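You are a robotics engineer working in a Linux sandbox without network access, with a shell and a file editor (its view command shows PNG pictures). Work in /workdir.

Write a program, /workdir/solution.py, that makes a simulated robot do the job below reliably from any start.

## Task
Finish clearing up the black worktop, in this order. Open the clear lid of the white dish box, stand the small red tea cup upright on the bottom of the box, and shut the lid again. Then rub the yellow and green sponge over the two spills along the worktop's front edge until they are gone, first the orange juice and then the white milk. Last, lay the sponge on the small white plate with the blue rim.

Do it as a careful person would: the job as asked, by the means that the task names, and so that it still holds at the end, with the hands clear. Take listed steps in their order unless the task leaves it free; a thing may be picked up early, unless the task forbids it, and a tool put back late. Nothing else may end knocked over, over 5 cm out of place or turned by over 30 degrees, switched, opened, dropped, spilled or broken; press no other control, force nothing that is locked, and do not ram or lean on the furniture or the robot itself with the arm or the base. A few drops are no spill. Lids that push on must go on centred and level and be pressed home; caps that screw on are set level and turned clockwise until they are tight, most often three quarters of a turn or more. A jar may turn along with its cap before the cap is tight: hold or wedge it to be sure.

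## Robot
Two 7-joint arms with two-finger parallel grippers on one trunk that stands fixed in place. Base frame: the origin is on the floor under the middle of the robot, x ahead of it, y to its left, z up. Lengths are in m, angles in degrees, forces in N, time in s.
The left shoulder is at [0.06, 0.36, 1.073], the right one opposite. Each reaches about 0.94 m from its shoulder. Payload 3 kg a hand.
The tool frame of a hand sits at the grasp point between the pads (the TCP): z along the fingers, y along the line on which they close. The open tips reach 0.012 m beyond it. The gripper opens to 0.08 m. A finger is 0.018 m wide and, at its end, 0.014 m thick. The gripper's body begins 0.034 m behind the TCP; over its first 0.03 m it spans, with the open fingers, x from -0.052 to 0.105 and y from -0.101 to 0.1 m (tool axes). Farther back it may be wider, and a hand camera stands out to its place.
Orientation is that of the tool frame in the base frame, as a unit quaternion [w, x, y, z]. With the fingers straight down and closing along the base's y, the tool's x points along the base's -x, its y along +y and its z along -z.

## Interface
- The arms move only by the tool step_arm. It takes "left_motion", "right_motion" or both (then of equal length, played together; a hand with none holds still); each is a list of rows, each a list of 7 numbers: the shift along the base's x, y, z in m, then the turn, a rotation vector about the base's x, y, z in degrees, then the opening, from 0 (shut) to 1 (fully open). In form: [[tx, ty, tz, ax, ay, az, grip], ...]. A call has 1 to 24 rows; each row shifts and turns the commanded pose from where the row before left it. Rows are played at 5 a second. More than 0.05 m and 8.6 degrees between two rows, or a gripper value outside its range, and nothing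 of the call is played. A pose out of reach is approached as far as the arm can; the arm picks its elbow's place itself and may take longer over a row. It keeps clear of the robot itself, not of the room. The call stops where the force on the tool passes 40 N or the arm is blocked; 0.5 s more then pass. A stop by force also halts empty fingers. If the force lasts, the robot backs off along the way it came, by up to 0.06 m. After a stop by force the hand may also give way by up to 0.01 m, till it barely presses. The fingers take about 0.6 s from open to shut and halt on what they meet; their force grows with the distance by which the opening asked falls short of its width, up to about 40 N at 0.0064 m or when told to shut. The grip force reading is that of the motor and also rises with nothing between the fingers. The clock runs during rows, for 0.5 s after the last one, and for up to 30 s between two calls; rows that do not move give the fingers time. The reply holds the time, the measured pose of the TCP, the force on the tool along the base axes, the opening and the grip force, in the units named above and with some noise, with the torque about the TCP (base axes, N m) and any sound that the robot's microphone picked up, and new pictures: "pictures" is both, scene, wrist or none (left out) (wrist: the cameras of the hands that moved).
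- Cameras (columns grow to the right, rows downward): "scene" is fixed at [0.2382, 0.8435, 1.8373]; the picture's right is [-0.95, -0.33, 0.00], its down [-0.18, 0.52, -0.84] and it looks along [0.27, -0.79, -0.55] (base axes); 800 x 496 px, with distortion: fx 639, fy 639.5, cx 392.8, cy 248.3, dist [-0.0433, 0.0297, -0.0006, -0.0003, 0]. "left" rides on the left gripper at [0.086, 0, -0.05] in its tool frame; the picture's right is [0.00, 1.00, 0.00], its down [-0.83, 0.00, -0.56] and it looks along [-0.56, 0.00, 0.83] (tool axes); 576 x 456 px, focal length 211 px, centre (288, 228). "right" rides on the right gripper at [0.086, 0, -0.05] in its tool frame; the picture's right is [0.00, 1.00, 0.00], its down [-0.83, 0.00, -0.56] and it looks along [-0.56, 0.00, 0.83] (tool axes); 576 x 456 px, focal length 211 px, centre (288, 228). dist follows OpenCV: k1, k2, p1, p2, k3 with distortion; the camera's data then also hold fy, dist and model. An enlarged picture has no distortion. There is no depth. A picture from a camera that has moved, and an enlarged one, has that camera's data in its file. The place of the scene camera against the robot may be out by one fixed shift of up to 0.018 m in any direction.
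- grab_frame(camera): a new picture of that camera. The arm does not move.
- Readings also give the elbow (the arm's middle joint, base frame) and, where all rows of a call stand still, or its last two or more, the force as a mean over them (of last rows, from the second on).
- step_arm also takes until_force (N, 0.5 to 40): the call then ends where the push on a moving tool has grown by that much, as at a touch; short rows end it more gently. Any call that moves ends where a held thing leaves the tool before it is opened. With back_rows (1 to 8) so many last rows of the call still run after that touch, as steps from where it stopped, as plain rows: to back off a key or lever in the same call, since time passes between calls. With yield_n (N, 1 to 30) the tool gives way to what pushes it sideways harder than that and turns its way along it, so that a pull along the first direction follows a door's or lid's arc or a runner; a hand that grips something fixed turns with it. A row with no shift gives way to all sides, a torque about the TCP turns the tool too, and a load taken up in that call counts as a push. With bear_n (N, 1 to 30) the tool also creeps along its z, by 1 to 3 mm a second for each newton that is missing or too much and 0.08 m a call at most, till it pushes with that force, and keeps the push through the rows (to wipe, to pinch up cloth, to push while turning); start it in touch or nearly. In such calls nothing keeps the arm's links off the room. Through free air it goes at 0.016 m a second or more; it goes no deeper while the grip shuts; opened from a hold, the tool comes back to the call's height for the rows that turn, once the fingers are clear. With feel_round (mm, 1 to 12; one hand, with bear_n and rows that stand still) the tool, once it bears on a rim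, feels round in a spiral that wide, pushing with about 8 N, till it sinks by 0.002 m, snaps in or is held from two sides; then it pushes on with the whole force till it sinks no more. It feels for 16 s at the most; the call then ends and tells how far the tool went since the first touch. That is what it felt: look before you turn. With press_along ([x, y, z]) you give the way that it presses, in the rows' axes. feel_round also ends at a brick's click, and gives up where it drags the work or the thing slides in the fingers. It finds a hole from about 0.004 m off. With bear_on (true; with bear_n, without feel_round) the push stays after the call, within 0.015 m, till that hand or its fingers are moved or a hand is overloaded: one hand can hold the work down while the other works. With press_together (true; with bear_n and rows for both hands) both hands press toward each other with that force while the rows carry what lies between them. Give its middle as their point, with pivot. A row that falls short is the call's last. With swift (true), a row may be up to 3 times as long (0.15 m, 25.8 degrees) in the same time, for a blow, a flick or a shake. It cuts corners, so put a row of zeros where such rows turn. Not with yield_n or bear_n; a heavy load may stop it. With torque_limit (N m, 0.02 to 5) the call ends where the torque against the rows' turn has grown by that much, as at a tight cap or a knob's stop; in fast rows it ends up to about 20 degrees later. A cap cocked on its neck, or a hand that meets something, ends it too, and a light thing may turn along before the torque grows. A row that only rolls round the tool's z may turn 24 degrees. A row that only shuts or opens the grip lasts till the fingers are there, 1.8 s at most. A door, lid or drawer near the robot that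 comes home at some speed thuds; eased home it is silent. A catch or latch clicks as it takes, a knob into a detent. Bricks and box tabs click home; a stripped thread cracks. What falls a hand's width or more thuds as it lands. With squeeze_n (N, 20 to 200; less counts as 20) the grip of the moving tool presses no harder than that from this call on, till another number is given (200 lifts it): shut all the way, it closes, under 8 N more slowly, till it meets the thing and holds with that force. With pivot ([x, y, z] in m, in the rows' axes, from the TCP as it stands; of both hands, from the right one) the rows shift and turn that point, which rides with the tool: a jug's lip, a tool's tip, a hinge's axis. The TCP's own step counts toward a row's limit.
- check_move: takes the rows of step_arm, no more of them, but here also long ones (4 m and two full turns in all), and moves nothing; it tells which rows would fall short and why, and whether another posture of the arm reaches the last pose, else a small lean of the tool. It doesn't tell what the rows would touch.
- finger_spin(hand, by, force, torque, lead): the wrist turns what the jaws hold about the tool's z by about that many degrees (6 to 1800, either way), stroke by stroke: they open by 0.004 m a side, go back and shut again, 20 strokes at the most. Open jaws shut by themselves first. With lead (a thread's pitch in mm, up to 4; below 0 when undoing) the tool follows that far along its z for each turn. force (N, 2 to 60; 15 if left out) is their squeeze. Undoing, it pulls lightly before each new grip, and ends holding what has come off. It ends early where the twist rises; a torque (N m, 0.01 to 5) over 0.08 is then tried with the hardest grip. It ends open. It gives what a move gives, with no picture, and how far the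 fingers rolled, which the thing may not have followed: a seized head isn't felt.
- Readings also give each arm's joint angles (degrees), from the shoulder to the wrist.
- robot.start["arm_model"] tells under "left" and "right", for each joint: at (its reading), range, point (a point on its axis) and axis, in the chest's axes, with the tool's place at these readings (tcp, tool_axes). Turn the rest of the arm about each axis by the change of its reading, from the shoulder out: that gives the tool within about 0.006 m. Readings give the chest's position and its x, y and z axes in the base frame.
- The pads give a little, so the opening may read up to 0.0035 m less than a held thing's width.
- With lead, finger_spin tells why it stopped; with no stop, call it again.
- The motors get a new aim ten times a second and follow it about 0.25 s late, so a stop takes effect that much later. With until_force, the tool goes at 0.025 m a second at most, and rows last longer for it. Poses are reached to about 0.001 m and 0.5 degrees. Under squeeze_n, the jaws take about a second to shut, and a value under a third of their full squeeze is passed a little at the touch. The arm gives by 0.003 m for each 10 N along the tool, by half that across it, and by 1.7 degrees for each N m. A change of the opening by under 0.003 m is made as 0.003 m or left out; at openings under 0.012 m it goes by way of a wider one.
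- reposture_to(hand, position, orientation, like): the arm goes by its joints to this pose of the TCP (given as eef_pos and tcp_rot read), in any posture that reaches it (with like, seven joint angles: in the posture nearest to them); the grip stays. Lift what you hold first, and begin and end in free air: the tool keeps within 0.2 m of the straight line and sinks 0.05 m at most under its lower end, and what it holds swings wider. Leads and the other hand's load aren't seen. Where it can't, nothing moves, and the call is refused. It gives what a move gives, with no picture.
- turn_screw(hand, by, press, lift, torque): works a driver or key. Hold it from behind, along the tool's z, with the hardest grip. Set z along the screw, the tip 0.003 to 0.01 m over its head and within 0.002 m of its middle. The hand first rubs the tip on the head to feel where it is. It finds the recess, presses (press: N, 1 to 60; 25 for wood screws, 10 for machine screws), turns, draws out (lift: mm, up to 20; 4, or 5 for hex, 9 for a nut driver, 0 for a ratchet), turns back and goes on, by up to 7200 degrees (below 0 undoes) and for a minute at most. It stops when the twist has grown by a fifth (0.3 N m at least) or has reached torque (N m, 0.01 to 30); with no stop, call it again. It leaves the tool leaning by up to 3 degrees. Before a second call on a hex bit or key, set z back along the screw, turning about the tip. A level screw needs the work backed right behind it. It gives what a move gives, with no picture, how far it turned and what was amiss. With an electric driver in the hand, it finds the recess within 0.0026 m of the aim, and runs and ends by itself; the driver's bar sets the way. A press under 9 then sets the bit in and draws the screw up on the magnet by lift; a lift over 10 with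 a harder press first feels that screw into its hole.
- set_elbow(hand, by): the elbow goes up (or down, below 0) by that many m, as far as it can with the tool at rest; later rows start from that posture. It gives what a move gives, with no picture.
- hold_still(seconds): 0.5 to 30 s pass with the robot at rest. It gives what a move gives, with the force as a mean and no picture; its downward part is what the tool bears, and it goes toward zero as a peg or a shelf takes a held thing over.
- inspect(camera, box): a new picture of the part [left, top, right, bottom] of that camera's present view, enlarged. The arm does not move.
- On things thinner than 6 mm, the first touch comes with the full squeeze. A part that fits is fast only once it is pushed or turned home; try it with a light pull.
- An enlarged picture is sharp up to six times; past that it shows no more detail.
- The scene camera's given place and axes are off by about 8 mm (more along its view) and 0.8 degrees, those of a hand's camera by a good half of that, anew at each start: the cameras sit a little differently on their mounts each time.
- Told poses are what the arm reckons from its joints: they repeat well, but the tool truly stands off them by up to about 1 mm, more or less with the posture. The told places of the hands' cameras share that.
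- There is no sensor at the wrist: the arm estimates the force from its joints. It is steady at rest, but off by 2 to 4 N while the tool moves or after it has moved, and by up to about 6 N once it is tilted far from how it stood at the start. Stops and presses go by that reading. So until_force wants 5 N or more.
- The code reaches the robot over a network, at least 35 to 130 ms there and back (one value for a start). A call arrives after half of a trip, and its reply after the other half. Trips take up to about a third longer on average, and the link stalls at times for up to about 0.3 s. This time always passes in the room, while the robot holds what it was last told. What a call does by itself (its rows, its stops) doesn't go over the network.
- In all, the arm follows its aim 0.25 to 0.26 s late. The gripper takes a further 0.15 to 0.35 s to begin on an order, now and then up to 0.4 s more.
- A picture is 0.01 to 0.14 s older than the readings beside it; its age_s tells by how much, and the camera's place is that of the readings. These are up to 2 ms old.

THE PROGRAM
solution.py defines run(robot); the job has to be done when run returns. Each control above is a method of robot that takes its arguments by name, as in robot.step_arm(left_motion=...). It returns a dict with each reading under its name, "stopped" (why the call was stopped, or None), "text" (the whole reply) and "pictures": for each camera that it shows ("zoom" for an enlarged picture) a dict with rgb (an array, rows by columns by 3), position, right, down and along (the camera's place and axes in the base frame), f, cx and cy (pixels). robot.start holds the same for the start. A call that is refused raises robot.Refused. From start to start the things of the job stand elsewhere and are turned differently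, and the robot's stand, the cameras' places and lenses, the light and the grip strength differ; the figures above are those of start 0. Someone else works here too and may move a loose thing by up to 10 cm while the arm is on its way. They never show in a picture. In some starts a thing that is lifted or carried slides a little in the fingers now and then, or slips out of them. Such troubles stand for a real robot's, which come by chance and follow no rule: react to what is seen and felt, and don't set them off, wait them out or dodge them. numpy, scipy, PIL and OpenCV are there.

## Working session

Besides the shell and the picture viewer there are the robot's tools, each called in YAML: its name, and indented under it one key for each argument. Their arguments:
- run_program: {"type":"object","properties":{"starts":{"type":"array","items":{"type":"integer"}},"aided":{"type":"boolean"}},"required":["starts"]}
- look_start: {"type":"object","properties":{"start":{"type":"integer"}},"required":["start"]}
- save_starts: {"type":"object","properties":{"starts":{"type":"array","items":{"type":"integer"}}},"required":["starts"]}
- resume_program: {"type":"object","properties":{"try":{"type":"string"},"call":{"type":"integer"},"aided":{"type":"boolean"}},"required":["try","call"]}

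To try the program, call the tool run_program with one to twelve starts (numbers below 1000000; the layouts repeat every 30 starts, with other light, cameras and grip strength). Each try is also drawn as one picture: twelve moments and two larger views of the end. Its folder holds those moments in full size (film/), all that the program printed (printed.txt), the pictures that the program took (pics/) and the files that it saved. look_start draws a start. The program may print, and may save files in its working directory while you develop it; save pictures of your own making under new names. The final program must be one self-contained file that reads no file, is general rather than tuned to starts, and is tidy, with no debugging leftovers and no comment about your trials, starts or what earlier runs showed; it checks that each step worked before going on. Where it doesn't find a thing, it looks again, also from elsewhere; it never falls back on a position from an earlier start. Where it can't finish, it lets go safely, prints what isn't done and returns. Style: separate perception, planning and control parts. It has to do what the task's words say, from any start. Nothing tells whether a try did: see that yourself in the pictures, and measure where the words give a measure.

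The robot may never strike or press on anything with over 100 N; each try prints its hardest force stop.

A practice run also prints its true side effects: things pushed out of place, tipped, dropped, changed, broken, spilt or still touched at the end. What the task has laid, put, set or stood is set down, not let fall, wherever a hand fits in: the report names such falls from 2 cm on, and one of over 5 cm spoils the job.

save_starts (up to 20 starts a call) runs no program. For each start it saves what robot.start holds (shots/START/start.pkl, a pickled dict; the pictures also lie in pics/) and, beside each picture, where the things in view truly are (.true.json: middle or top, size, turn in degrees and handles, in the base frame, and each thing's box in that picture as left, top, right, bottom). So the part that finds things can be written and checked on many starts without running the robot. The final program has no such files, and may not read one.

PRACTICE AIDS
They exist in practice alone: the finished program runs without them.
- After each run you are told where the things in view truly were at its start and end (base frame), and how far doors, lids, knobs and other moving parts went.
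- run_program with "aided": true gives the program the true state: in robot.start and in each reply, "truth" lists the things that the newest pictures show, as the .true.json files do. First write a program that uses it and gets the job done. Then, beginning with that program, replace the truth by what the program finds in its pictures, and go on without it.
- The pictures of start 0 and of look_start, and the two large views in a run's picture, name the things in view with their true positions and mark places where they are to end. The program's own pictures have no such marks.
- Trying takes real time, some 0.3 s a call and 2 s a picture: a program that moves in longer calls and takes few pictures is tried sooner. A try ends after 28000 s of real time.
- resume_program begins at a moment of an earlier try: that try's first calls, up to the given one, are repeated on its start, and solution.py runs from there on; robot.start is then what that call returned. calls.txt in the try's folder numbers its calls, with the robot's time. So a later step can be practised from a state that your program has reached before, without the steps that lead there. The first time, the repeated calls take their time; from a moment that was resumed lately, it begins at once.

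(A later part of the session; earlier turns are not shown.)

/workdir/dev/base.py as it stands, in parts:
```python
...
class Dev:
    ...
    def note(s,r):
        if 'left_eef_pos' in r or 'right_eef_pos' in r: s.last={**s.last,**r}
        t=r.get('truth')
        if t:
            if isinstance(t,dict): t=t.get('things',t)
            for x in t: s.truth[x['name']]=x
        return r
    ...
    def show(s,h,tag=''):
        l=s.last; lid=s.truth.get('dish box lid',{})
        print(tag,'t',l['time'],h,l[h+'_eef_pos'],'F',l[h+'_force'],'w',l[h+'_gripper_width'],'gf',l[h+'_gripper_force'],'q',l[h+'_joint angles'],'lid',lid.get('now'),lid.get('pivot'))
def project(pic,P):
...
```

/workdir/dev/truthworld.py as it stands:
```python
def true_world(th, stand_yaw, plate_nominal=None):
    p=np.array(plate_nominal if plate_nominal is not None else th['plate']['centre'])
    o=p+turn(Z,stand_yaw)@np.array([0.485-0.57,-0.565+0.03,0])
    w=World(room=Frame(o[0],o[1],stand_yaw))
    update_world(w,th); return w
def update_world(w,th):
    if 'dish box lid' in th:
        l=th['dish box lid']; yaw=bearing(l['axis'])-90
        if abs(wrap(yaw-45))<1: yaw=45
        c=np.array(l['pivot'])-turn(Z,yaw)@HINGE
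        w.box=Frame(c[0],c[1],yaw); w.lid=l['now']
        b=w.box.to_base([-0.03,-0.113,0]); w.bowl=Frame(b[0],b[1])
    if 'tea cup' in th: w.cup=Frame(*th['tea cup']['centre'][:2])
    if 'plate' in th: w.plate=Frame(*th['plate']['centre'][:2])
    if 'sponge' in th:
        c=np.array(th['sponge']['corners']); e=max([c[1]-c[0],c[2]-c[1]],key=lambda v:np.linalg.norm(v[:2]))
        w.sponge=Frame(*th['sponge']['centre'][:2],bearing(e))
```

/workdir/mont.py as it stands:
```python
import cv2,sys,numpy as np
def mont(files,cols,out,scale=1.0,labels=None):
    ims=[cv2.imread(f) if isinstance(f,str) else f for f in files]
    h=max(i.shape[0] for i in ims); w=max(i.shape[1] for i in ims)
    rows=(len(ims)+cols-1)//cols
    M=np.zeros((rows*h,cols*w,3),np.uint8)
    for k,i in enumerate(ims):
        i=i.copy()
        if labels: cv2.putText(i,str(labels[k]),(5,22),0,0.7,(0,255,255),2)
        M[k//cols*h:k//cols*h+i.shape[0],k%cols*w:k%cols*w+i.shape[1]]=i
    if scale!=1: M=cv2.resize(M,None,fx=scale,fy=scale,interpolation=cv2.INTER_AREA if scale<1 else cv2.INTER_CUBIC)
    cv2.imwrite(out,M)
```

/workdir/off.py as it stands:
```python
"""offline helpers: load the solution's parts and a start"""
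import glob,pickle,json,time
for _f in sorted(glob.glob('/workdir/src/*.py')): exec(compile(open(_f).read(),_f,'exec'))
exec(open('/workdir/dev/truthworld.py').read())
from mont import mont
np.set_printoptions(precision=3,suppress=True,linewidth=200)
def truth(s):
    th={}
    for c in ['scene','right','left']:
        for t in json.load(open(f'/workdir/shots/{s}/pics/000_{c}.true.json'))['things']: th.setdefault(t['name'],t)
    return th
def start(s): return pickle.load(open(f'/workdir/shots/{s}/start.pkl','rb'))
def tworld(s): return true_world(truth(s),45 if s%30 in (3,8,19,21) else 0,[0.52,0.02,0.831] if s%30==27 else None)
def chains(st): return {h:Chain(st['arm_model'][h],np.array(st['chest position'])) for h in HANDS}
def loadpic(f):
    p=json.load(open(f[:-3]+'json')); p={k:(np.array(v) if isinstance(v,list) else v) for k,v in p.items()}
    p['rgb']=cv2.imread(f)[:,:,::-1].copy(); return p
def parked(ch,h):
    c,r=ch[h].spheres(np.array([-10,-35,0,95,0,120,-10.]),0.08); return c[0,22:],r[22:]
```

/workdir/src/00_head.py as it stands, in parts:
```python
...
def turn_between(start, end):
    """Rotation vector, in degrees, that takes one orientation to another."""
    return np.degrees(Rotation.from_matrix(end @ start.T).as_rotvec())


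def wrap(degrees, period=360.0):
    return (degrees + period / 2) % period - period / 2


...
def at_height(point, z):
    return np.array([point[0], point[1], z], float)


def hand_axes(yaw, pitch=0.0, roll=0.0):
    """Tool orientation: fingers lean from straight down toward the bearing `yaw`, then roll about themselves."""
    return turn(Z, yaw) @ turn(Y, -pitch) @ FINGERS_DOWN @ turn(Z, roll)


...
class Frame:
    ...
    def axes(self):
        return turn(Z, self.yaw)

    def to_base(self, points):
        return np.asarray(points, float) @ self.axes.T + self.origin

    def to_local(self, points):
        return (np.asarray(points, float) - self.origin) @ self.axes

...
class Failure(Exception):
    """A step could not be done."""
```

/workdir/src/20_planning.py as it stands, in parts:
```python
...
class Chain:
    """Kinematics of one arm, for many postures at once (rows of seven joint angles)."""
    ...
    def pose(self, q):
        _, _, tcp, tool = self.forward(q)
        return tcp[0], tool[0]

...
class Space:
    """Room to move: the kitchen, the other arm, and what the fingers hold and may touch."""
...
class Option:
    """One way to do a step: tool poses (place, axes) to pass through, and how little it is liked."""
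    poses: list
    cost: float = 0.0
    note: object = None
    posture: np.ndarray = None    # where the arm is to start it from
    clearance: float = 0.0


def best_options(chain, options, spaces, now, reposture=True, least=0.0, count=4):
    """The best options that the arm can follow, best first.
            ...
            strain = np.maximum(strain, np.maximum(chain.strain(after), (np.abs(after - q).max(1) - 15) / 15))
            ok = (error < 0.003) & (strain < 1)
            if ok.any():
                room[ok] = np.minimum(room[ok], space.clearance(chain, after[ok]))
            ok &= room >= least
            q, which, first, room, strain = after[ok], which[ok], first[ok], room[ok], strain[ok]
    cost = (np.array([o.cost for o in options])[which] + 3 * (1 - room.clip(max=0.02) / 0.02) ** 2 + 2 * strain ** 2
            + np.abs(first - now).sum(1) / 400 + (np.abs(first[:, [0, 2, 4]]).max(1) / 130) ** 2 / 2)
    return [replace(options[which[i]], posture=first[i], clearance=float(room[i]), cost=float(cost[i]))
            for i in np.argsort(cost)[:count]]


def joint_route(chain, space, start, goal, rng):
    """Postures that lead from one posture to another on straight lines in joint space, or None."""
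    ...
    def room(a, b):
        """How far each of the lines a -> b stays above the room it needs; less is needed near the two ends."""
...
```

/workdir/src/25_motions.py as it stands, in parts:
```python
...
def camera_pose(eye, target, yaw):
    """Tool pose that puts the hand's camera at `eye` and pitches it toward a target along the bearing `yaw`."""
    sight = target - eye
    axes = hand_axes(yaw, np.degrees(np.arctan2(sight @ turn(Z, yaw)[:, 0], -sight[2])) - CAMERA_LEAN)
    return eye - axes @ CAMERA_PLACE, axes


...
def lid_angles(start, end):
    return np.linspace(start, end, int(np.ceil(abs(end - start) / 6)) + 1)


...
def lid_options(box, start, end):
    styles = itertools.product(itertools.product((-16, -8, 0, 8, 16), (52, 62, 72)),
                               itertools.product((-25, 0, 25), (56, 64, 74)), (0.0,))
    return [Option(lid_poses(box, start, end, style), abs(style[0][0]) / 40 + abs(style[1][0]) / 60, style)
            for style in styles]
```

```bash
cd /workdir; python3 - <<'E'
import re
p='src/20_planning.py'; s=open(p).read()
s=s.replace("""    posture: np.ndarray = None    # where the arm is to start it from
""","""    posture: np.ndarray = None    # where the arm is to start it from
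    final: np.ndarray = None      # and where it ends up
""")
s=s.replace("posture=first[i], clearance","posture=first[i], final=q[i], clearance")
open(p,'w').write(s)
p='src/25_motions.py'; s=open(p).read()
s=s.replace("(-16, -8, 0, 8, 16), (52, 62, 72))","(-16, -8, 0, 8, 16), (42, 50, 60, 70))")
s=s.replace("abs(style[0][0]) / 40 + abs(style[1][0]) / 60, style)","abs(style[0][0]) / 40 + abs(style[1][0]) / 60\n                   + max(0, 55 - style[0][1]) / 25, style)")
s+='''
def raised(pose, by):
    return pose[0] + by * Z, pose[1]


def withdrawn(pose, by):
    """The pose drawn back along the fingers."""
    return pose[0] - by * pose[1][:, 2], pose[1]


CUP_GRIP_Z = TOP + 0.031
CARRY_Z = RIM_Z + 0.06


def load_spheres(points, radius, axes):
    """Spheres in the tool frame for a held thing whose points are given from the TCP in base axes."""
    return np.c_[np.asarray(points) @ axes, np.full(len(points), radius)]


def cup_pick_options(cup, box, yaws, pitches):
    """Poses over the cup, round it, and lifted clear of the box's rim."""
    options = []
    for yaw, pitch in itertools.product(yaws, pitches):
        grip = at_height(cup.origin, CUP_GRIP_Z), hand_axes(yaw, pitch)
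        over = withdrawn(raised(grip, 0.04), 0.04)
        local = box.to_local(over[0])
        local[0] = np.sign(local[0]) * max(abs(local[0]), RIM_HALF[0] + 0.075)
        high = box.to_base(at_height(local, CARRY_Z)), grip[1]
        options.append(Option([over, raised(grip, 0.03), grip, raised(grip, 0.03), over, high], pitch / 40, (yaw, pitch)))
    return options


def cup_place_options(box, pitch, spots, yaws):
    """Poses over a spot of the box's bottom, down on it, and up again."""
    options = []
    for spot, yaw in itertools.product(spots, yaws):
        down = box.to_base(at_height(spot, CUP_GRIP_Z + BOX_FLOOR - TOP)), hand_axes(box.yaw + yaw, pitch)
        over = at_height(down[0], CARRY_Z), down[1]
        options.append(Option([over, down, over], 0.0, (spot, yaw)))
    return options


SPONGE_GRIP_Z = TOP + 0.020


def sponge_pick_options(sponge, pitches, rolls):
    options = []
    for flip, pitch, roll in itertools.product((0, 180), pitches, rolls):
        grip = at_height(sponge.origin, SPONGE_GRIP_Z), hand_axes(sponge.yaw + flip, pitch, roll)
        over = withdrawn(raised(grip, 0.04), 0.03)
        options.append(Option([over, raised(grip, 0.03), grip, raised(grip, 0.03), over], pitch / 40, (flip, pitch, roll)))
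    return options

'''
open(p,'w').write(s)
E
cat > t1.py <<'E'
from off import *
import sys
for s in [0,11,1,2,13,5,3,20,21,22,10,9]:
    st=start(s); w=tworld(s); ch=chains(st)
    h='left' if s in (3,21) else 'right'
    oth=parked(ch,'left' if h=='right' else 'right'); now=np.array(st[h+'_joint angles'])
    t=time.time()
    wo=replace(w,lid=77)
    sp=[Space(wo,oth,0.08,('cup',))]*3+[Space(replace(wo,cup=None),oth,0.055)]*3
    r=best_options(ch[h],cup_pick_options(w.cup,w.box,w.room.yaw+np.arange(-60,61,15),(8,15,22,30)),sp,now,least=-0.005,count=200)
    seen=set()
    for o in r:
        if o.note[1] in seen: continue
        seen.add(o.note[1])
        spots=list(itertools.product((-0.03,0,0.02,0.04,0.06),(0.06,0.075,0.09,0.11)))
        sp2=[Space(replace(wo,cup=None),oth,0.08,('worktop',))]*3
        r2=best_options(ch[h],cup_place_options(w.box,o.note[1],spots,np.arange(-90,91,15)),sp2,o.final,reposture=False,least=-0.005)
        print(s,h,'pick',o.note,o.posture.round(0),round(o.clearance,4),round(o.cost,2),'place',[(p.note,round(p.clearance,4),round(p.cost,2)) for p in r2[:1]],'%.1fs'%(time.time()-t))
E
python3 t1.py | sed 's/np.float64//g; s/np.int64//g'
```

```text
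0 right pick ((0), 8) [  6.   1.   0. 143.  -2.  28.   8.] 0.0106 1.35 place [(((0.04, 0.075), (30)), 0.0215, 0.0)] 0.6s
0 right pick ((0), 15) [  6.  -1.   1. 149.  -5.  17.  11.] 0.0079 2.02 place [(((0.06, 0.075), (30)), 0.0148, 0.21)] 0.9s
0 right pick ((0), 22) [  1.  -1.   3. 153. -16.   6.  20.] 0.0046 2.96 place [(((0.02, 0.11), (90)), 0.0081, 1.07)] 1.2s
0 right pick ((30), 30) [-40.  -0.  52. 149.  74.  10. -90.] 0.0027 4.59 place [(((0.02, 0.11), (90)), 0.0067, 1.42)] 1.5s
11 right pick ((0), 15) [ 11.   4.   1. 142. -10.  19.  21.] 0.0066 2.29 place [(((0.06, 0.075), (30)), 0.0148, 0.21)] 0.6s
11 right pick ((15), 22) [  4.   3.   9. 148.   4.   7.  -7.] 0.0046 2.89 place [(((0.02, 0.11), (90)), 0.0081, 1.07)] 0.9s
11 right pick ((15), 30) [-12.   5.  28. 152.  18.  -7. -19.] 0.0008 4.31 place [(((0.02, 0.11), (90)), 0.0067, 1.38)] 1.1s
11 right pick ((0), 8) [ 12.   6.   0. 137.  -4.  30.  15.] -0.0031 4.73 place [(((0.04, 0.075), (30)), 0.0215, 0.0)] 1.5s
1 right pick ((-45), 8) [ 17. -17.   4. 162. -12.  32.  75.] 0.0106 1.61 place [(((0.04, 0.075), (30)), 0.0215, 0.01)] 0.5s
1 right pick ((-45), 15) [-23. -27.  53. 164.  14.  29.  61.] 0.0078 2.57 place [(((0.02, 0.11), (75)), 0.0085, 1.03)] 0.9s
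1 right pick ((-60), 22) [-31. -30.  65. 161.  10.  33.  82.] 0.0045 3.68 place [(((0.02, 0.11), (90)), 0.0081, 1.13)] 1.2s
1 right pick ((-60), 30) [-34. -36.  73. 161.   7.  33.  88.] 0.0008 5.12 place [(((0.02, 0.11), (90)), 0.0067, 1.72)] 1.6s
2 right pick ((0), 8) [  0. -14.   8. 161.   2.  25.   7.] 0.0106 1.35 place [(((0.04, 0.075), (30)), 0.0215, 0.0)] 0.6s
2 right pick ((-30), 15) [  2. -15.   7. 163. -21.  22.  58.] 0.0079 2.18 place [(((0.06, 0.075), (30)), 0.0148, 0.21)] 1.1s
2 right pick ((30), 22) [-22. -18.  36. 164.  62.  18. -73.] 0.0046 3.57 place [(((0.02, 0.11), (90)), 0.0081, 1.12)] 1.6s
2 right pick ((45), 30) [ -32.  -19.   40.  162.   80.   29. -107.] 0.0008 4.83 place [(((0.02, 0.11), (90)), 0.0067, 1.44)] 2.0s
13 right pick ((-15), 8) [ -4. -22.  27. 166.  10.  28.  28.] 0.0106 1.93 place [(((0.02, 0.11), (60)), 0.0162, 0.12)] 0.5s
13 right pick ((-30), 15) [ 31. -21. -13. 166. -35.  28.  78.] 0.0076 2.96 place [(((0.02, 0.11), (60)), 0.0171, 0.1)] 0.8s
13 right pick ((-45), 30) [-24. -32.  60. 168.  -5.  23.  83.] 0.0008 5.72 place [(((0.04, 0.11), (60)), 0.0067, 1.48)] 1.2s
5 right pick ((15), 15) [  7.  -5.   1. 154.   7.  16. -13.] 0.0079 2.05 place [(((0.06, 0.075), (30)), 0.0148, 0.21)] 0.7s
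5 right pick ((15), 22) [ -9.  -5.  21. 158.  28.   6. -30.] 0.0046 3.08 place [(((0.02, 0.11), (90)), 0.0081, 1.08)] 1.1s
5 right pick ((0), 8) [  8.  -3.   0. 149.  -2.  27.  10.] 0.0017 3.28 place [(((0.04, 0.075), (30)), 0.0215, 0.0)] 1.5s
5 right pick ((-30), 30) [-63. -21.  78. 159. -14.   5.  62.] 0.0008 4.76 place [(((0.02, 0.11), (90)), 0.0067, 1.66)] 1.8s
3 left pick ((15), 8) [ 18.   5.   1. 137.  -9.  31.  41.] 0.0106 1.5 place [(((0.02, 0.075), (30)), 0.0175, 0.06)] 0.5s
3 left pick ((0), 15) [ 17.   3.   1. 143. -14.  20.  30.] 0.0079 2.14 place [(((0.04, 0.075), (30)), 0.0227, 0.01)] 0.9s
3 left pick ((0), 22) [ 14.   3.   2. 146. -32.  11.  46.] 0.0046 3.13 place [(((0.06, 0.075), (15)), 0.0185, 0.02)] 1.3s
3 left pick ((45), 30) [-74. -31. 102. 141.   3.  25.  74.] 0.0008 4.9 place [(((0.04, 0.11), (60)), 0.0067, 2.07)] 1.6s
20 right pick ((-15), 8) [ -7. -10. -10. 156.  -3.  25.   2.] 0.0106 1.39 place [(((0.04, 0.075), (30)), 0.0215, 0.0)] 0.7s
20 right pick ((-15), 15) [-16. -11.  -0. 161.   1.  15.  -1.] 0.0079 2.04 place [(((0.06, 0.075), (30)), 0.0125, 0.43)] 1.2s
20 right pick ((30), 22) [ -5. -11. -13. 158.  40.  22. -84.] 0.0046 3.23 place [(((0.02, 0.11), (90)), 0.0081, 1.08)] 1.6s
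20 right pick ((60), 30) [ -14.   -5.  -12.  150.   46.   43. -122.] 0.0008 4.49 place [(((0.02, 0.11), (90)), 0.0067, 1.36)] 2.0s
21 left pick ((0), 8) [28. 34. -0. 93. -5. 46. 31.] 0.0106 1.44 place [(((0.02, 0.075), (30)), 0.0171, 0.09)] 0.6s
21 left pick ((-15), 15) [ 28.  30.  -1. 102.  -5.  33.  16.] 0.0079 2.07 place [(((0.04, 0.075), (30)), 0.0227, 0.02)] 1.0s
21 left pick ((-15), 22) [ 30.  29.  -3. 108.  -9.  22.  20.] 0.0046 3.0 place [(((0.06, 0.075), (30)), 0.0189, 0.03)] 1.5s
21 left pick ((-15), 30) [ 33.  28.  -7. 114. -18.  10.  29.] 0.0008 4.29 place [(((0.06, 0.075), (30)), 0.0177, 0.32)] 2.0s
22 right pick ((30), 8) [-55. -27.  42. 165.  41.  38. -79.] 0.0106 2.25 place [(((0.02, 0.075), (30)), 0.0188, 0.32)] 0.6s
22 right pick ((45), 15) [ -59.  -27.   42.  164.   51.   42. -105.] 0.0079 2.79 place [(((0.06, 0.06), (15)), 0.0166, 0.2)] 1.1s
22 right pick ((45), 22) [ -62.  -27.   41.  165.   60.   45. -115.] 0.0046 3.78 place [(((0.06, 0.075), (30)), 0.0178, 0.22)] 1.6s
22 right pick ((60), 30) [ -15.  -18.  -15.  163.   40.   42. -122.] 0.0008 4.46 place [(((0.02, 0.11), (90)), 0.0067, 1.35)] 2.0s
10 right pick ((0), 8) [  0.  -5.  10. 150.  -1.  26.  12.] 0.0106 1.42 place [(((0.04, 0.075), (30)), 0.0215, 0.0)] 0.6s
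10 right pick ((0), 15) [  8.  -6.   2. 156.  -8.  16.  18.] 0.0079 2.1 place [(((0.06, 0.075), (30)), 0.0148, 0.21)] 1.0s
10 right pick ((15), 22) [ -7.  -7.  22. 159.  27.   5. -26.] 0.0046 3.18 place [(((0.02, 0.11), (90)), 0.0081, 1.08)] 1.4s
10 right pick ((60), 30) [  10.   -5.   -4.  152.   60.   27. -107.] 0.0008 4.63 place [(((0.02, 0.11), (90)), 0.0067, 1.37)] 1.8s
```

```bash
cd /workdir; cat > t2.py <<'E'
from off import *
for s in range(30):
    st=start(s); w=tworld(s); ch=chains(st); out=[]
    for h in HANDS:
        oth=parked(ch,'left' if h=='right' else 'right'); now=np.array(st[h+'_joint angles'])
        sp=[Space(replace(w,cup=None),oth,0.08,('sponge','worktop'))]*5
        r=best_options(ch[h],sponge_pick_options(w.sponge,(10,16,22,30),(0,)),sp,now,least=-0.003,count=1)
        r2=best_options(ch[h],sponge_pick_options(w.sponge,(0,10,20,30,40,50),(0,180)),sp,now,least=-0.003,count=1)
        out.append(h[0]+' '+' / '.join(str(x[0].note)+' %.3f %.1f'%(x[0].clearance,x[0].cost) if x else '-' for x in (r,r2)))
    l=w.room.to_local(w.sponge.origin)+[0.485,-0.565,0]
    print(s,l[:2],round(wrap(w.sponge.yaw-w.room.yaw,180)),' | '.join(out))
E
python3 t2.py
```

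```text
0 [0.816 0.001] 1 l (180, 16, 0) -0.002 4.4 / (180, 20, 0) -0.002 4.6 | r (180, 16, 0) -0.002 4.5 / (180, 20, 0) -0.002 4.8
1 [ 0.787 -0.041] 87 l (0, 10, 0) 0.019 0.9 / (0, 10, 0) 0.019 0.9 | r - / (0, 0, 0) 0.007 4.6
2 [ 0.761 -0.051] -6 l - / - | r - / -
3 [ 0.796 -0.027] 72 l (0, 10, 0) 0.019 1.2 / (0, 0, 0) 0.020 0.9 | r - / -
4 [ 0.848 -0.023] -27 l (180, 22, 0) 0.001 4.3 / (180, 20, 0) -0.001 4.5 | r (180, 30, 0) 0.006 3.2 / (180, 30, 180) 0.008 3.0
5 [ 0.762 -0.017] 63 l (0, 10, 0) 0.019 1.0 / (180, 0, 180) 0.022 0.7 | r - / -
6 [ 0.692 -0.007] -90 l - / - | r - / -
7 [ 0.748 -0.001] 25 l (0, 16, 0) 0.016 1.4 / (0, 20, 180) 0.015 1.1 | r (0, 16, 0) 0.016 1.5 / (0, 20, 180) 0.015 1.2
8 [ 0.729 -0.004] -37 l (180, 10, 0) 0.019 1.0 / (180, 10, 0) 0.019 1.0 | r - / -
9 [ 0.74  -0.005] 1 l - / - | r - / -
10 [ 0.767 -0.033] -45 l (180, 16, 0) 0.008 2.4 / (180, 10, 0) 0.001 3.7 | r (180, 22, 0) 0.013 1.7 / (180, 20, 0) 0.012 1.8
11 [ 0.769 -0.009] -69 l (180, 10, 0) 0.018 1.1 / (0, 0, 180) 0.022 0.6 | r - / -
12 [ 0.876 -0.035] 34 l - / - | r - / -
13 [ 0.749 -0.01 ] 11 l (0, 30, 0) 0.000 4.5 / (0, 40, 180) 0.003 3.7 | r (0, 30, 0) 0.000 5.0 / (0, 30, 180) 0.000 4.5
14 [ 0.859 -0.01 ] 1 l - / - | r - / -
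15 [ 0.877 -0.037] 24 l - / - | r - / -
16 [ 0.783 -0.036] 21 l - / - | r - / -
17 [ 0.865 -0.026] 72 l - / - | r - / -
18 [ 0.755 -0.021] 6 l - / - | r - / -
19 [ 0.718 -0.009] 67 l (0, 10, 0) 0.019 1.1 / (0, 0, 0) 0.022 0.8 | r - / -
20 [0.725 0.003] 12 l (0, 22, 0) 0.010 2.1 / (0, 20, 180) 0.010 1.7 | r (0, 10, 0) 0.006 2.6 / (0, 10, 180) 0.006 2.2
21 [ 0.766 -0.029] -25 l (180, 30, 0) -0.003 6.3 / (180, 30, 180) -0.001 5.7 | r - / -
22 [ 0.816 -0.006] -45 l (180, 10, 0) 0.019 1.2 / (180, 0, 0) 0.016 0.7 | r (180, 10, 0) 0.019 1.1 / (0, 0, 180) 0.016 0.9
23 [ 0.847 -0.032] -41 l (180, 16, 0) 0.004 3.0 / (180, 10, 0) -0.003 5.8 | r (180, 22, 0) 0.011 2.0 / (180, 20, 0) 0.009 2.3
24 [ 0.797 -0.007] 71 l (0, 10, 0) 0.015 1.2 / (180, 0, 180) 0.022 0.7 | r - / -
25 [ 0.699 -0.011] -90 l (180, 10, 0) -0.002 4.6 / (0, 0, 180) -0.002 4.2 | r (0, 10, 0) -0.002 4.4 / (0, 0, 0) -0.002 4.1
26 [ 0.875 -0.002] 5 l - / - | r - / -
27 [ 0.813 -0.008] -80 l (180, 10, 0) 0.012 1.4 / (0, 0, 180) 0.022 0.6 | r - / (0, 10, 180) -0.002 5.7
28 [ 0.841 -0.014] -87 l (180, 10, 0) 0.017 1.2 / (180, 10, 0) 0.017 1.2 | r - / -
29 [ 0.786 -0.02 ] 60 l (0, 10, 0) 0.019 1.0 / (180, 0, 180) 0.019 0.7 | r - / -
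```

```bash
cd /workdir; cat > src/30_control.py <<'E'

# ======================================================================================
# Control
# ======================================================================================

MAX_ROWS = 24


class Arm:
    """One arm: its readings, and the moves that it makes."""

    def __init__(self, robot, name, readings):
        self.robot, self.name, self.readings = robot, name, readings
        self.chain = Chain(robot.start["arm_model"][name], np.array(robot.start["chest position"]))
        self.grip = 1.0
        self.aim = self.pose
        self.rng = np.random.default_rng(0)

    def _read(self, key):
        return np.array(self.readings[f"{self.name}_{key}"], float)

    @property
    def pose(self):
        return self._read("eef_pos"), Rotation.from_quat(np.roll(self._read("tcp_rot"), -1)).as_matrix()

    @property
    def joints(self):
        return self._read("joint angles")

    @property
    def force(self):
        return self._read("force")

    @property
    def width(self):
        return float(self._read("gripper_width"))

    def spheres(self):
        centres, radii = self.chain.spheres(self.joints, self.width)
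        return centres[0, FINGERS.stop + 18:], radii[FINGERS.stop + 18:]

    def _note(self, reply):
        self.readings.update(reply)
        if reply["stopped"]:
            self.aim = self.pose
        return reply["stopped"]

    def _play(self, rows, **options):
        for first in range(0, len(rows), MAX_ROWS):
            stopped = self._note(self.robot.step_arm(**{f"{self.name}_motion": rows[first:first + MAX_ROWS]}, **options))
            if stopped:
                return stopped
        return None

    def move(self, poses, step=0.035, **options):
        """Go through tool poses on straight lines. Gives the reason why it stopped early, or None."""
        rows = []
        for place, axes in poses:
            shift, twist = place - self.aim[0], turn_between(self.aim[1], axes)
            count = int(np.ceil(max(np.linalg.norm(shift) / step, np.linalg.norm(twist) / 8.0, 0.5)))
            rows += [[*map(float, shift / count), *map(float, twist / count), self.grip]] * count
            self.aim = place, axes
        return self._play(rows, **options)

    def go(self, poses, step=0.035):
        """A move through free air, which has to arrive."""
        stopped = self.move(poses, step)
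        if stopped or np.linalg.norm(self.pose[0] - poses[-1][0]) > 0.008:
            raise Failure(f"the {self.name} hand did not arrive: {stopped or 'it fell short'}")

    def set_fingers(self, width, **options):
        self.grip = float(np.clip(width / MAX_OPENING, 0, 1))
        self._play([[0.0] * 6 + [self.grip]] * 2, **options)

    def take_posture(self, goal, space):
        """Go by the joints to a posture, round whatever is in the way."""
        for _ in range(3):
            route = joint_route(self.chain, space, self.joints, goal, self.rng)
            if route is None:
                continue
            try:
                for via in route:
                    start = self.joints
                    count = int(np.ceil(np.abs(via - start).max() / 50 + 1e-6))
                    for t in np.arange(1, count + 1) / count:
                        self._reposture(start + (via - start) * t)
                return
            except self.robot.Refused as refusal:
                print(refusal)
        raise Failure(f"the {self.name} arm found no free way")

    def _reposture(self, posture):
        place, axes = self.chain.pose(posture)
        stopped = self._note(self.robot.reposture_to(
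            hand=self.name, position=place.tolist(), like=posture.tolist(),
            orientation=np.roll(Rotation.from_matrix(axes).as_quat(), 1).tolist()))
        self.aim = self.pose
        if stopped:
            raise Failure(f"the {self.name} arm was stopped: {stopped}")

E
cat > dev/aid.py <<'E'
import pickle, time as _time
class Aid:
    def __init__(s,robot):
        s.robot=robot; s.readings=dict(robot.start); s.arms={h:Arm(robot,h,s.readings) for h in HANDS}
        s.th={t['name']:t for t in robot.start['truth']}
        if 'plate' not in s.th or 'dish box lid' not in s.th: s.refresh(False)
        yaw=45 if s.th['dish box lid']['axis'][0]<-0.5 else 0
        s.w=true_world(s.th,yaw); s.main=s.arms['left' if yaw else 'right']; s.idle=s.arms['right' if yaw else 'left']
    def refresh(s,upd=True,cams=('scene','left','right')):
        for c in cams:
            r=s.robot.grab_frame(camera=c); s.th.update({t['name']:t for t in r['truth']})
        if upd: update_world(s.w,s.th)
    def other(s,a): return s.arms['left' if a.name=='right' else 'right']
    def space(s,a,opening=0.08,touch=(),**ch): return Space(replace(s.w,**ch),s.other(a).spheres(),opening,touch)
    def show(s,a,tag=''):
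        print(tag,'t',s.readings['time'],a.name,a.pose[0],'F',a.force,'w',a.width,'q',a.joints.round(0),'lid',s.w.lid,'box',np.round([s.w.box.x,s.w.box.y,s.w.box.yaw],3))
    def park(s,a):
        a.take_posture(np.array([-10,-35,0,95,0,120,-10.]),s.space(a))
    def lid(s,end):
        a=s.main; st=s.w.lid
        a.set_fingers(0)
        ang=[st,st]+list(lid_angles(st,end))+[end,end]
        r=best_options(a.chain,lid_options(s.w.box,st,end),[s.space(a,0,('lid','rim'),lid=x) for x in ang],a.joints,least=-0.003)
        o=r[0]; print('lid plan',o.note,o.posture.round(),o.clearance,o.cost)
        a.take_posture(o.posture,s.space(a,0)); s.show(a,'ready')
        a.go(o.poses[:2],0.02)
        P=o.poses[2:-2]
        for i in range(0,len(P),3):
            print(a.move(P[i:i+3],0.012)); s.refresh(cams=('scene',)); s.show(a,'arc')
        a.go(o.poses[-2:],0.02); s.refresh(); s.show(a,'done'); print('predicted',o.final.round())
    def cup(s):
        a=s.main; w=s.w
        a.set_fingers(0.08)
        sp=[s.space(a,0.08,('cup',))]*3+[s.space(a,0.055,cup=None)]*3
        o=best_options(a.chain,cup_pick_options(w.cup,w.box,w.room.yaw+np.arange(-60,61,15),(8,15,22)),sp,a.joints)[0]
        print('cup plan',o.note,o.posture.round(),o.clearance,o.cost)
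        a.take_posture(o.posture,s.space(a)); s.refresh(); print(s.th['tea cup'])
        a.go(o.poses[:3],0.02); s.show(a,'at cup'); s.refresh(cams=(a.name,))
        a.set_fingers(0,squeeze_n=20); s.show(a,'gripped'); s.refresh(cams=(a.name,)); print(s.th['tea cup'])
        print(a.move(o.poses[3:],0.02)); s.show(a,'lifted'); s.refresh(cams=(a.name,)); print(s.th['tea cup'])
        spots=list(itertools.product((0,0.02,0.04,0.06),(0.06,0.075,0.09,0.11)))
        p=best_options(a.chain,cup_place_options(w.box,o.note[1],spots,np.arange(-90,91,15)),[s.space(a,0.08,('worktop',),cup=None)]*3,a.joints,reposture=False)[0]
        print('place plan',p.note,p.clearance,p.cost)
        print(a.move(p.poses[:1],0.03)); s.show(a,'over'); s.refresh(cams=(a.name,)); print(s.th['tea cup'])
        print(a.move([raised(p.poses[1],0.02)],0.03)); s.show(a,'low')
        print(a.move([raised(p.poses[1],-0.004)],0.003,until_force=5)); s.show(a,'down'); s.refresh(); print(s.th['tea cup'])
        a.set_fingers(0.08); a.go(p.poses[2:]); s.refresh(); print(s.th['tea cup'])
E
cat > dev/e1.py <<'E'
def run(robot):
    s=Aid(robot); s.park(s.idle); s.lid(77); s.cup(); s.lid(0)
E
cat > mka.sh <<'E'
#!/bin/bash
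cd /workdir; cat $(ls src/*.py | grep -v 40_) dev/truthworld.py dev/aid.py "$@" > solution.py; python3 -m py_compile solution.py
E
chmod +x mka.sh; ./mka.sh dev/e1.py
```

```text
(no output)
```

run_program:
  starts: [7]
  aided: true

```text
start 7: the program ran to its end; ended at 81 s after 65 calls; force stops 0; side effects: none; picture: runs/008_start7/film.png
truly, at the start (base frame, m): dish box lid middle [0.687, -0.335, 1.081], turned to -0.0 degrees (shut 0.0, open 80.0); tea cup middle [0.449, -0.29, 0.842], turned -90.0 degrees; dish box top [0.69, -0.335, 0.825], turned -90.0 degrees; sponge middle [0.648, -0.001, 0.836]; plate middle [0.47, -0.03, 0.831], turned -90.0 degrees
truly, at the end (base frame, m): dish box lid middle [0.695, -0.336, 1.081], turned to -0.0 degrees (shut 0.0, open 80.0); tea cup middle [0.696, -0.224, 0.847], turned 25.0 degrees; dish box top [0.698, -0.336, 0.825], turned -90.0 degrees; sponge middle [0.648, -0.001, 0.836]; plate middle [0.47, -0.03, 0.831], turned -90.0 degrees; dish box middle [0.698, -0.336, 0.904], turned -90.0 degrees; noodle bowl middle [0.668, -0.449, 0.864], turned -90.0 degrees
truly, parts that move: dish box lid turns from 0 (shut) to 80 (open) degrees: -0 at the start, -0 to 76.2 on the way, -0 at the end; dish cupboard door turns from 0 (shut) to 88 (open) degrees: 0 at the start, 0 to 0 on the way, 0 at the end; gas hob right knob turns from 0 (shut) to 160 (open) degrees: 0 at the start, 0 to 0 on the way, 0 at the end; bowl cupboard door turns from 0 (shut) to 92 (open) degrees: 0 at the start, 0 to 0 on the way, 0 at the end
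 151.  35.  60.  14.] lid 76.2 box [ 0.698 -0.336  0.   ]
{'name': 'tea cup', 'centre': [0.446, -0.287, 1.041], 'size': [0.06, 0.06, 0.045], 'yaw': -94.0, 'tilt': 3, 'foot_top_z': [1.017, 1.064]}
place plan ((0, 0.11), np.int64(90)) 0.012457018713430777 0.503978983899312
None
over t 47.8 right [ 0.6977 -0.2253  1.0481] F [ 0.2 -0.4 -0.4] w 0.0512 q [-37.  29.  56.  98. -18.  64. -68.] lid 76.2 box [ 0.698 -0.336  0.   ]
{'name': 'tea cup', 'centre': [0.697, -0.224, 1.04], 'size': [0.06, 0.06, 0.045], 'yaw': 25.0, 'tilt': 3, 'foot_top_z': [1.017, 1.064]}
None
low t 49.7 right [ 0.6972 -0.2255  0.8765] F [-0.9 -0.6 -0.9] w 0.0512 q [-30.  42.  45. 105. -29.  46. -63.] lid 76.2 box [ 0.698 -0.336  0.   ]
stopped in row 9 (right hand): the force on the tool changed by as much as was asked; the commanded pose now lies on the row's line, as far along as the tool got
down t 52.1 right [ 0.6978 -0.2253  0.856 ] F [-0.4 -1.2 -0.5] w 0.0512 q [-29.  44.  44. 104. -30.  44. -62.] lid 76.2 box [ 0.698 -0.336  0.   ]
{'name': 'tea cup', 'centre': [0.697, -0.223, 0.848], 'size': [0.06, 0.06, 0.045], 'yaw': 25.0, 'tilt': 3, 'foot_top_z': [0.824, 0.872]}
{'name': 'tea cup', 'centre': [0.696, -0.223, 0.847], 'size': [0.06, 0.06, 0.045], 'yaw': 25.0, 'tilt': 0, 'foot_top_z': [0.825, 0.87]}
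lid plan ((0, 42), (0, 56), 0.0) [-46.   5.  50.  97. -13.  24.  10.] 0.0042675287574529645 2.989243862193003
ready t 66.3 right [ 0.7741 -0.336   1.3461] F [-0.5 -1.  -1.2] w 0.0006 q [-48.   6.  52.  97. -13.  24.  10.] lid 76.2 box [ 0.698 -0.336  0.   ]
None
arc t 69.7 right [ 0.7439 -0.3359  1.2937] F [ 0.4 -0.1  0.2] w 0.0003 q [-49.  -2.  51. 110.  -2.  18.   4.] lid 64.8 box [ 0.698 -0.336  0.   ]
None
arc t 72.1 right [ 0.6543 -0.3359  1.2445] F [-0.2 -1.8 -0.6] w 0.0006 q [-38. -19.  39. 129.  28.  17. -17.] lid 46.8 box [ 0.698 -0.336  0.   ]
None
arc t 74.5 right [ 0.5859 -0.3362  1.1749] F [ 0.2 -0.9 -0.1] w 0.0006 q [-28. -27.  34. 145.  39.  13. -26.] lid 29.0 box [ 0.698 -0.336  0.   ]
None
arc t 77.0 right [ 0.5413 -0.3362  1.0894] F [-0.2 -1.   0.1] w 0.0006 q [-18. -25.  30. 156.  46.   3. -31.] lid 11.3 box [ 0.698 -0.336  0.   ]
None
arc t 78.8 right [ 0.5277 -0.3361  1.0279] F [ 3.  -2.5  5. ] w 0.0003 q [ -1. -16.  17. 159.  53.  -8. -38.] lid -0.0 box [ 0.698 -0.336  0.   ]
done t 80.3 right [ 0.4871 -0.3358  1.0778] F [-0.5 -0.6 -0.7] w 0.0006 q [-16. -36.  30. 164.  50.   9. -31.] lid -0.0 box [ 0.698 -0.336  0.   ]
predicted [-18. -36.  32. 164.  52.  10. -33.]
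```

```bash
cd /workdir; R=$(ls -d runs/*|tail -1); grep -v None$ $R/printed.txt | cut -c1-210 | head -24
```

```text
lid plan ((16, 50), (-25, 64), 0.0) [ -13.  -32.   23.  164.  111.   15. -107.] 0.0061273184716701505 4.113738485842933
ready t 13.8 right [ 0.4609 -0.3486  1.0234] F [ 0.  -0.2 -0.2] w 0.0 q [ -13.  -32.   24.  164.  111.   16. -107.] lid -0.0 box [ 0.69  -0.335  0.   ]
arc t 17.5 right [ 0.5261 -0.3341  1.0579] F [-1.7 -1.2 -3.2] w 0.0 q [ -17.  -22.   29.  150.  117.    7. -109.] lid 10.7 box [ 0.698 -0.336  0.   ]
arc t 19.9 right [ 0.5669 -0.3342  1.1527] F [-1.1 -0.3 -2.8] w 0.0 q [-14. -24.  28. 149.  67.  -3. -52.] lid 29.0 box [ 0.698 -0.336  0.   ]
arc t 22.3 right [ 0.6271 -0.3335  1.2285] F [-1.  -1.2 -2.9] w 0.0 q [-49. -29.  54. 137.  46.   6. -22.] lid 46.8 box [ 0.698 -0.336  0.   ]
arc t 24.8 right [ 0.7068 -0.3341  1.2819] F [-2.2 -1.5 -1.5] w 0.0 q [-80. -34.  76. 119.  36.  12.  -2.] lid 64.4 box [ 0.698 -0.336  0.   ]
arc t 26.6 right [ 0.7676 -0.334   1.3024] F [-1.4 -1.7 -1.1] w 0.0 q [-99. -42.  87. 104.  36.  19.   8.] lid 76.2 box [ 0.698 -0.336  0.   ]
done t 28.1 right [ 0.7109 -0.3128  1.3264] F [-0.6 -1.  -1.8] w 0.0 q [-84. -44.  74. 112.  35.  21.   8.] lid 76.2 box [ 0.698 -0.336  0.   ]
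predicted [-84. -44.  74. 112.  36.  21.   7.]
cup plan (np.int64(-30), 8) [-50. -35.  71. 158.  46.  39.  11.] 0.010609179019927983 1.316764196775132
{'name': 'tea cup', 'centre': [0.449, -0.29, 0.842], 'size': [0.06, 0.06, 0.045], 'yaw': -90.0, 'tilt': 0, 'foot_top_z': [0.82, 0.865]}
at cup t 38.2 right [ 0.4489 -0.2892  0.8516] F [-1.1 -0.8 -0.8] w 0.0801 q [-79. -19. 102. 158.  41.  17.  15.] lid 76.2 box [ 0.698 -0.336  0.   ]
gripped t 41.0 right [ 0.449  -0.2894  0.8513] F [-0.9 -1.1 -0.8] w 0.0512 q [-79. -19. 102. 158.  41.  17.  15.] lid 76.2 box [ 0.698 -0.336  0.   ]
{'name': 'tea cup', 'centre': [0.451, -0.289, 0.843], 'size': [0.06, 0.06, 0.045], 'yaw': -94.0, 'tilt': 3, 'foot_top_z': [0.819, 0.867]}
lifted t 43.8 right [ 0.444  -0.2874  1.0489] F [-0.5 -0.8 -1.8] w 0.0512 q [-41. -46.  51. 151.  35.  60.  14.] lid 76.2 box [ 0.698 -0.336  0.   ]
{'name': 'tea cup', 'centre': [0.446, -0.287, 1.041], 'size': [0.06, 0.06, 0.045], 'yaw': -94.0, 'tilt': 3, 'foot_top_z': [1.017, 1.064]}
place plan ((0, 0.11), np.int64(90)) 0.012457018713430777 0.503978983899312
over t 47.8 right [ 0.6977 -0.2253  1.0481] F [ 0.2 -0.4 -0.4] w 0.0512 q [-37.  29.  56.  98. -18.  64. -68.] lid 76.2 box [ 0.698 -0.336  0.   ]
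{'name': 'tea cup', 'centre': [0.697, -0.224, 1.04], 'size': [0.06, 0.06, 0.045], 'yaw': 25.0, 'tilt': 3, 'foot_top_z': [1.017, 1.064]}
low t 49.7 right [ 0.6972 -0.2255  0.8765] F [-0.9 -0.6 -0.9] w 0.0512 q [-30.  42.  45. 105. -29.  46. -63.] lid 76.2 box [ 0.698 -0.336  0.   ]
stopped in row 9 (right hand): the force on the tool changed by as much as was asked; the commanded pose now lies on the row's line, as far along as the tool got
down t 52.1 right [ 0.6978 -0.2253  0.856 ] F [-0.4 -1.2 -0.5] w 0.0512 q [-29.  44.  44. 104. -30.  44. -62.] lid 76.2 box [ 0.698 -0.336  0.   ]
{'name': 'tea cup', 'centre': [0.697, -0.223, 0.848], 'size': [0.06, 0.06, 0.045], 'yaw': 25.0, 'tilt': 3, 'foot_top_z': [0.824, 0.872]}
{'name': 'tea cup', 'centre': [0.696, -0.223, 0.847], 'size': [0.06, 0.06, 0.045], 'yaw': 25.0, 'tilt': 0, 'foot_top_z': [0.825, 0.87]}
```

```bash
cd /workdir; cat > dev/e1.py <<'E'
def run(robot):
    s=Aid(robot); s.park(s.idle); a=s.main; w=s.w
    o=best_options(a.chain,sponge_pick_options(w.sponge,(12,16,22),(0,)),[s.space(a,0.08,('sponge','worktop'))]*5,a.joints,least=-0.003)[0]
    print(o.note,o.posture.round(),o.clearance)
    a.take_posture(o.posture,s.space(a)); s.refresh(cams=('right',)); print(s.th['sponge'])
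    a.go(o.poses[:3],0.02); s.show(a,'at'); s.refresh(cams=('right',)); print(s.th['sponge'])
    for wd in (0.06,0.055,0.05,0.045):
        a.set_fingers(wd); print(wd,a.width,s.readings['right_gripper_force'])
    s.refresh(cams=('right',)); print(s.th['sponge'])
    print(a.move(o.poses[3:],0.02)); s.show(a,'lifted'); s.refresh(cams=('right',)); print(s.th['sponge'])
    R=hand_axes(0,o.note[1]); K=lambda x,y,z: w.room.to_base([x-0.485,y+0.565,z])
    # the left hand watches
    L=s.idle
    p=camera_pose(K(0.45,0.0,1.15),K(0.55,-0.3,0.82),-80)
    ol=best_options(L.chain,[Option([p])],[s.space(L)],L.joints,least=-0.05)
    a.go([(K(0.62,0.02,0.93),o.poses[0][1]),(K(0.53,-0.05,0.93),R),(K(0.53,-0.40,0.93),R)]); s.show(a,'over')
    L.take_posture(ol[0].posture,s.space(L))
    def look(tag):
        s.refresh(cams=('right',)); r=robot.inspect(camera='left',box=[200,160,376,300]); s.show(a,tag); print(s.th['sponge'], s.readings['right_gripper_force'])
    look('before')
    a.go([(K(0.55,-0.40,0.855),R)])
    print(a.move([(K(0.55,-0.40,0.825),R)],0.004,until_force=5)); look('touch')
    z=a.aim[0][2]
    a.go([(K(0.53,-0.40,0.93),R)]); look('after touch')
    a.go([(K(0.55,-0.40,z+0.003),R)])
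    print(a.move([(K(0.55,-0.40,z+0.003),R)]*5+[(K(0.55,-0.43,z+0.003),R)],0.01,bear_n=6)); print(s.readings['text'][:100]); look('stroke'); a.aim=a.pose
    a.go([(K(0.53,-0.40,0.93),R)]); look('after stroke')
    a.go([(K(0.55,-0.40,z+0.003),R)])
    print(a.move([(K(0.55,-0.40,z+0.003),R)]*3+[(K(0.55,y,z+0.003),R) for y in (-0.43,-0.37,-0.43,-0.37)],0.015,bear_n=6)); look('strokes'); a.aim=a.pose
    a.go([(K(0.53,-0.40,0.93),R)]); look('after strokes')
E
./mka.sh dev/e1.py
```

```text
(no output)
```

run_program:
  starts: [20]
  aided: true

```text
start 20: the program crashed; ended at 13 s after 8 calls; force stops 0; side effects: none; picture: runs/009_start20/film.png
truly, at the start (base frame, m): dish box lid middle [0.737, -0.285, 1.081], turned to -0.0 degrees (shut 0.0, open 80.0); tea cup middle [0.475, -0.477, 0.842], turned 178.0 degrees; dish box top [0.74, -0.285, 0.825], turned -90.0 degrees; sponge middle [0.675, 0.053, 0.836]; plate middle [0.52, 0.02, 0.831], turned -90.0 degrees
truly, at the end (base frame, m): dish box lid middle [0.737, -0.285, 1.081], turned to -0.0 degrees (shut 0.0, open 80.0); tea cup middle [0.475, -0.477, 0.842], turned 178.0 degrees; dish box top [0.74, -0.285, 0.825], turned -90.0 degrees; sponge middle [0.675, 0.053, 0.836]; plate middle [0.52, 0.02, 0.831], turned -90.0 degrees; gas hob right knob middle [0.565, 0.335, 0.88], turned to 0.0 degrees (shut 0.0, open 160.0); dish box middle [0.74, -0.285, 0.904], turned -90.0 degrees
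truly, parts that move: dish box lid turns from 0 (shut) to 80 (open) degrees: -0 at the start, -0 to -0 on the way, -0 at the end; gas hob right knob turns from 0 (shut) to 160 (open) degrees: 0 at the start, 0 to 0 on the way, 0 at the end
(0, 12, 0) [  33.   57.   -0.   52.    5.   82. -160.] 0.006848667681217193
{'name': 'sponge', 'centre': [0.675, 0.053, 0.836], 'corners': [[0.725, 0.033, 0.823], [0.713, 0.091, 0.823], [0.625, 0.073, 0.849], [0.637, 0.015, 0.823]], 'top_z': 0.852}
Traceback (most recent call last):
  File "solution.py", line 719, in run
    a.go(o.poses[:3],0.02); s.show(a,'at'); s.refresh(cams=('right',)); print(s.th['sponge'])
    ~~~~^^^^^^^^^^^^^^^^^^
  File "solution.py", line 618, in go
    raise Failure(f"the {self.name} hand did not arrive: {stopped or 'it fell short'}")
<run_path>.Failure: the right hand did not arrive: it fell short
```

```bash
cd /workdir; R=$(ls -d runs/*|tail -1); grep -v None$ $R/printed.txt | cut -c1-170 | head -14; python3 -c "
from mont import *
import glob
z=sorted(glob.glob('$R/pics/*zoom.png')); r=sorted(glob.glob('$R/pics/*right.png'))
f=[r[-7],r[-5],r[-3],r[-1],z[1],z[3],z[5],z[6]]
mont(f,4,'v/a.png',0.75,[x.split('/')[-1][:3] for x in f])
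"
```

```text
(0, 12, 0) [  33.   57.   -0.   52.    5.   82. -160.] 0.006848667681217193
{'name': 'sponge', 'centre': [0.675, 0.053, 0.836], 'corners': [[0.725, 0.033, 0.823], [0.713, 0.091, 0.823], [0.625, 0.073, 0.849], [0.637, 0.015, 0.823]], 'top_z': 0.85
Traceback (most recent call last):
  File "solution.py", line 719, in run
    a.go(o.poses[:3],0.02); s.show(a,'at'); s.refresh(cams=('right',)); print(s.th['sponge'])
    ~~~~^^^^^^^^^^^^^^^^^^
  File "solution.py", line 618, in go
    raise Failure(f"the {self.name} hand did not arrive: {stopped or 'it fell short'}")
<run_path>.Failure: the right hand did not arrive: it fell shortTraceback (most recent call last):
  File "<string>", line 5, in <module>
    f=[r[-7],r[-5],r[-3],r[-1],z[1],z[3],z[5],z[6]]
       ~^^^^
IndexError: list index out of range
```

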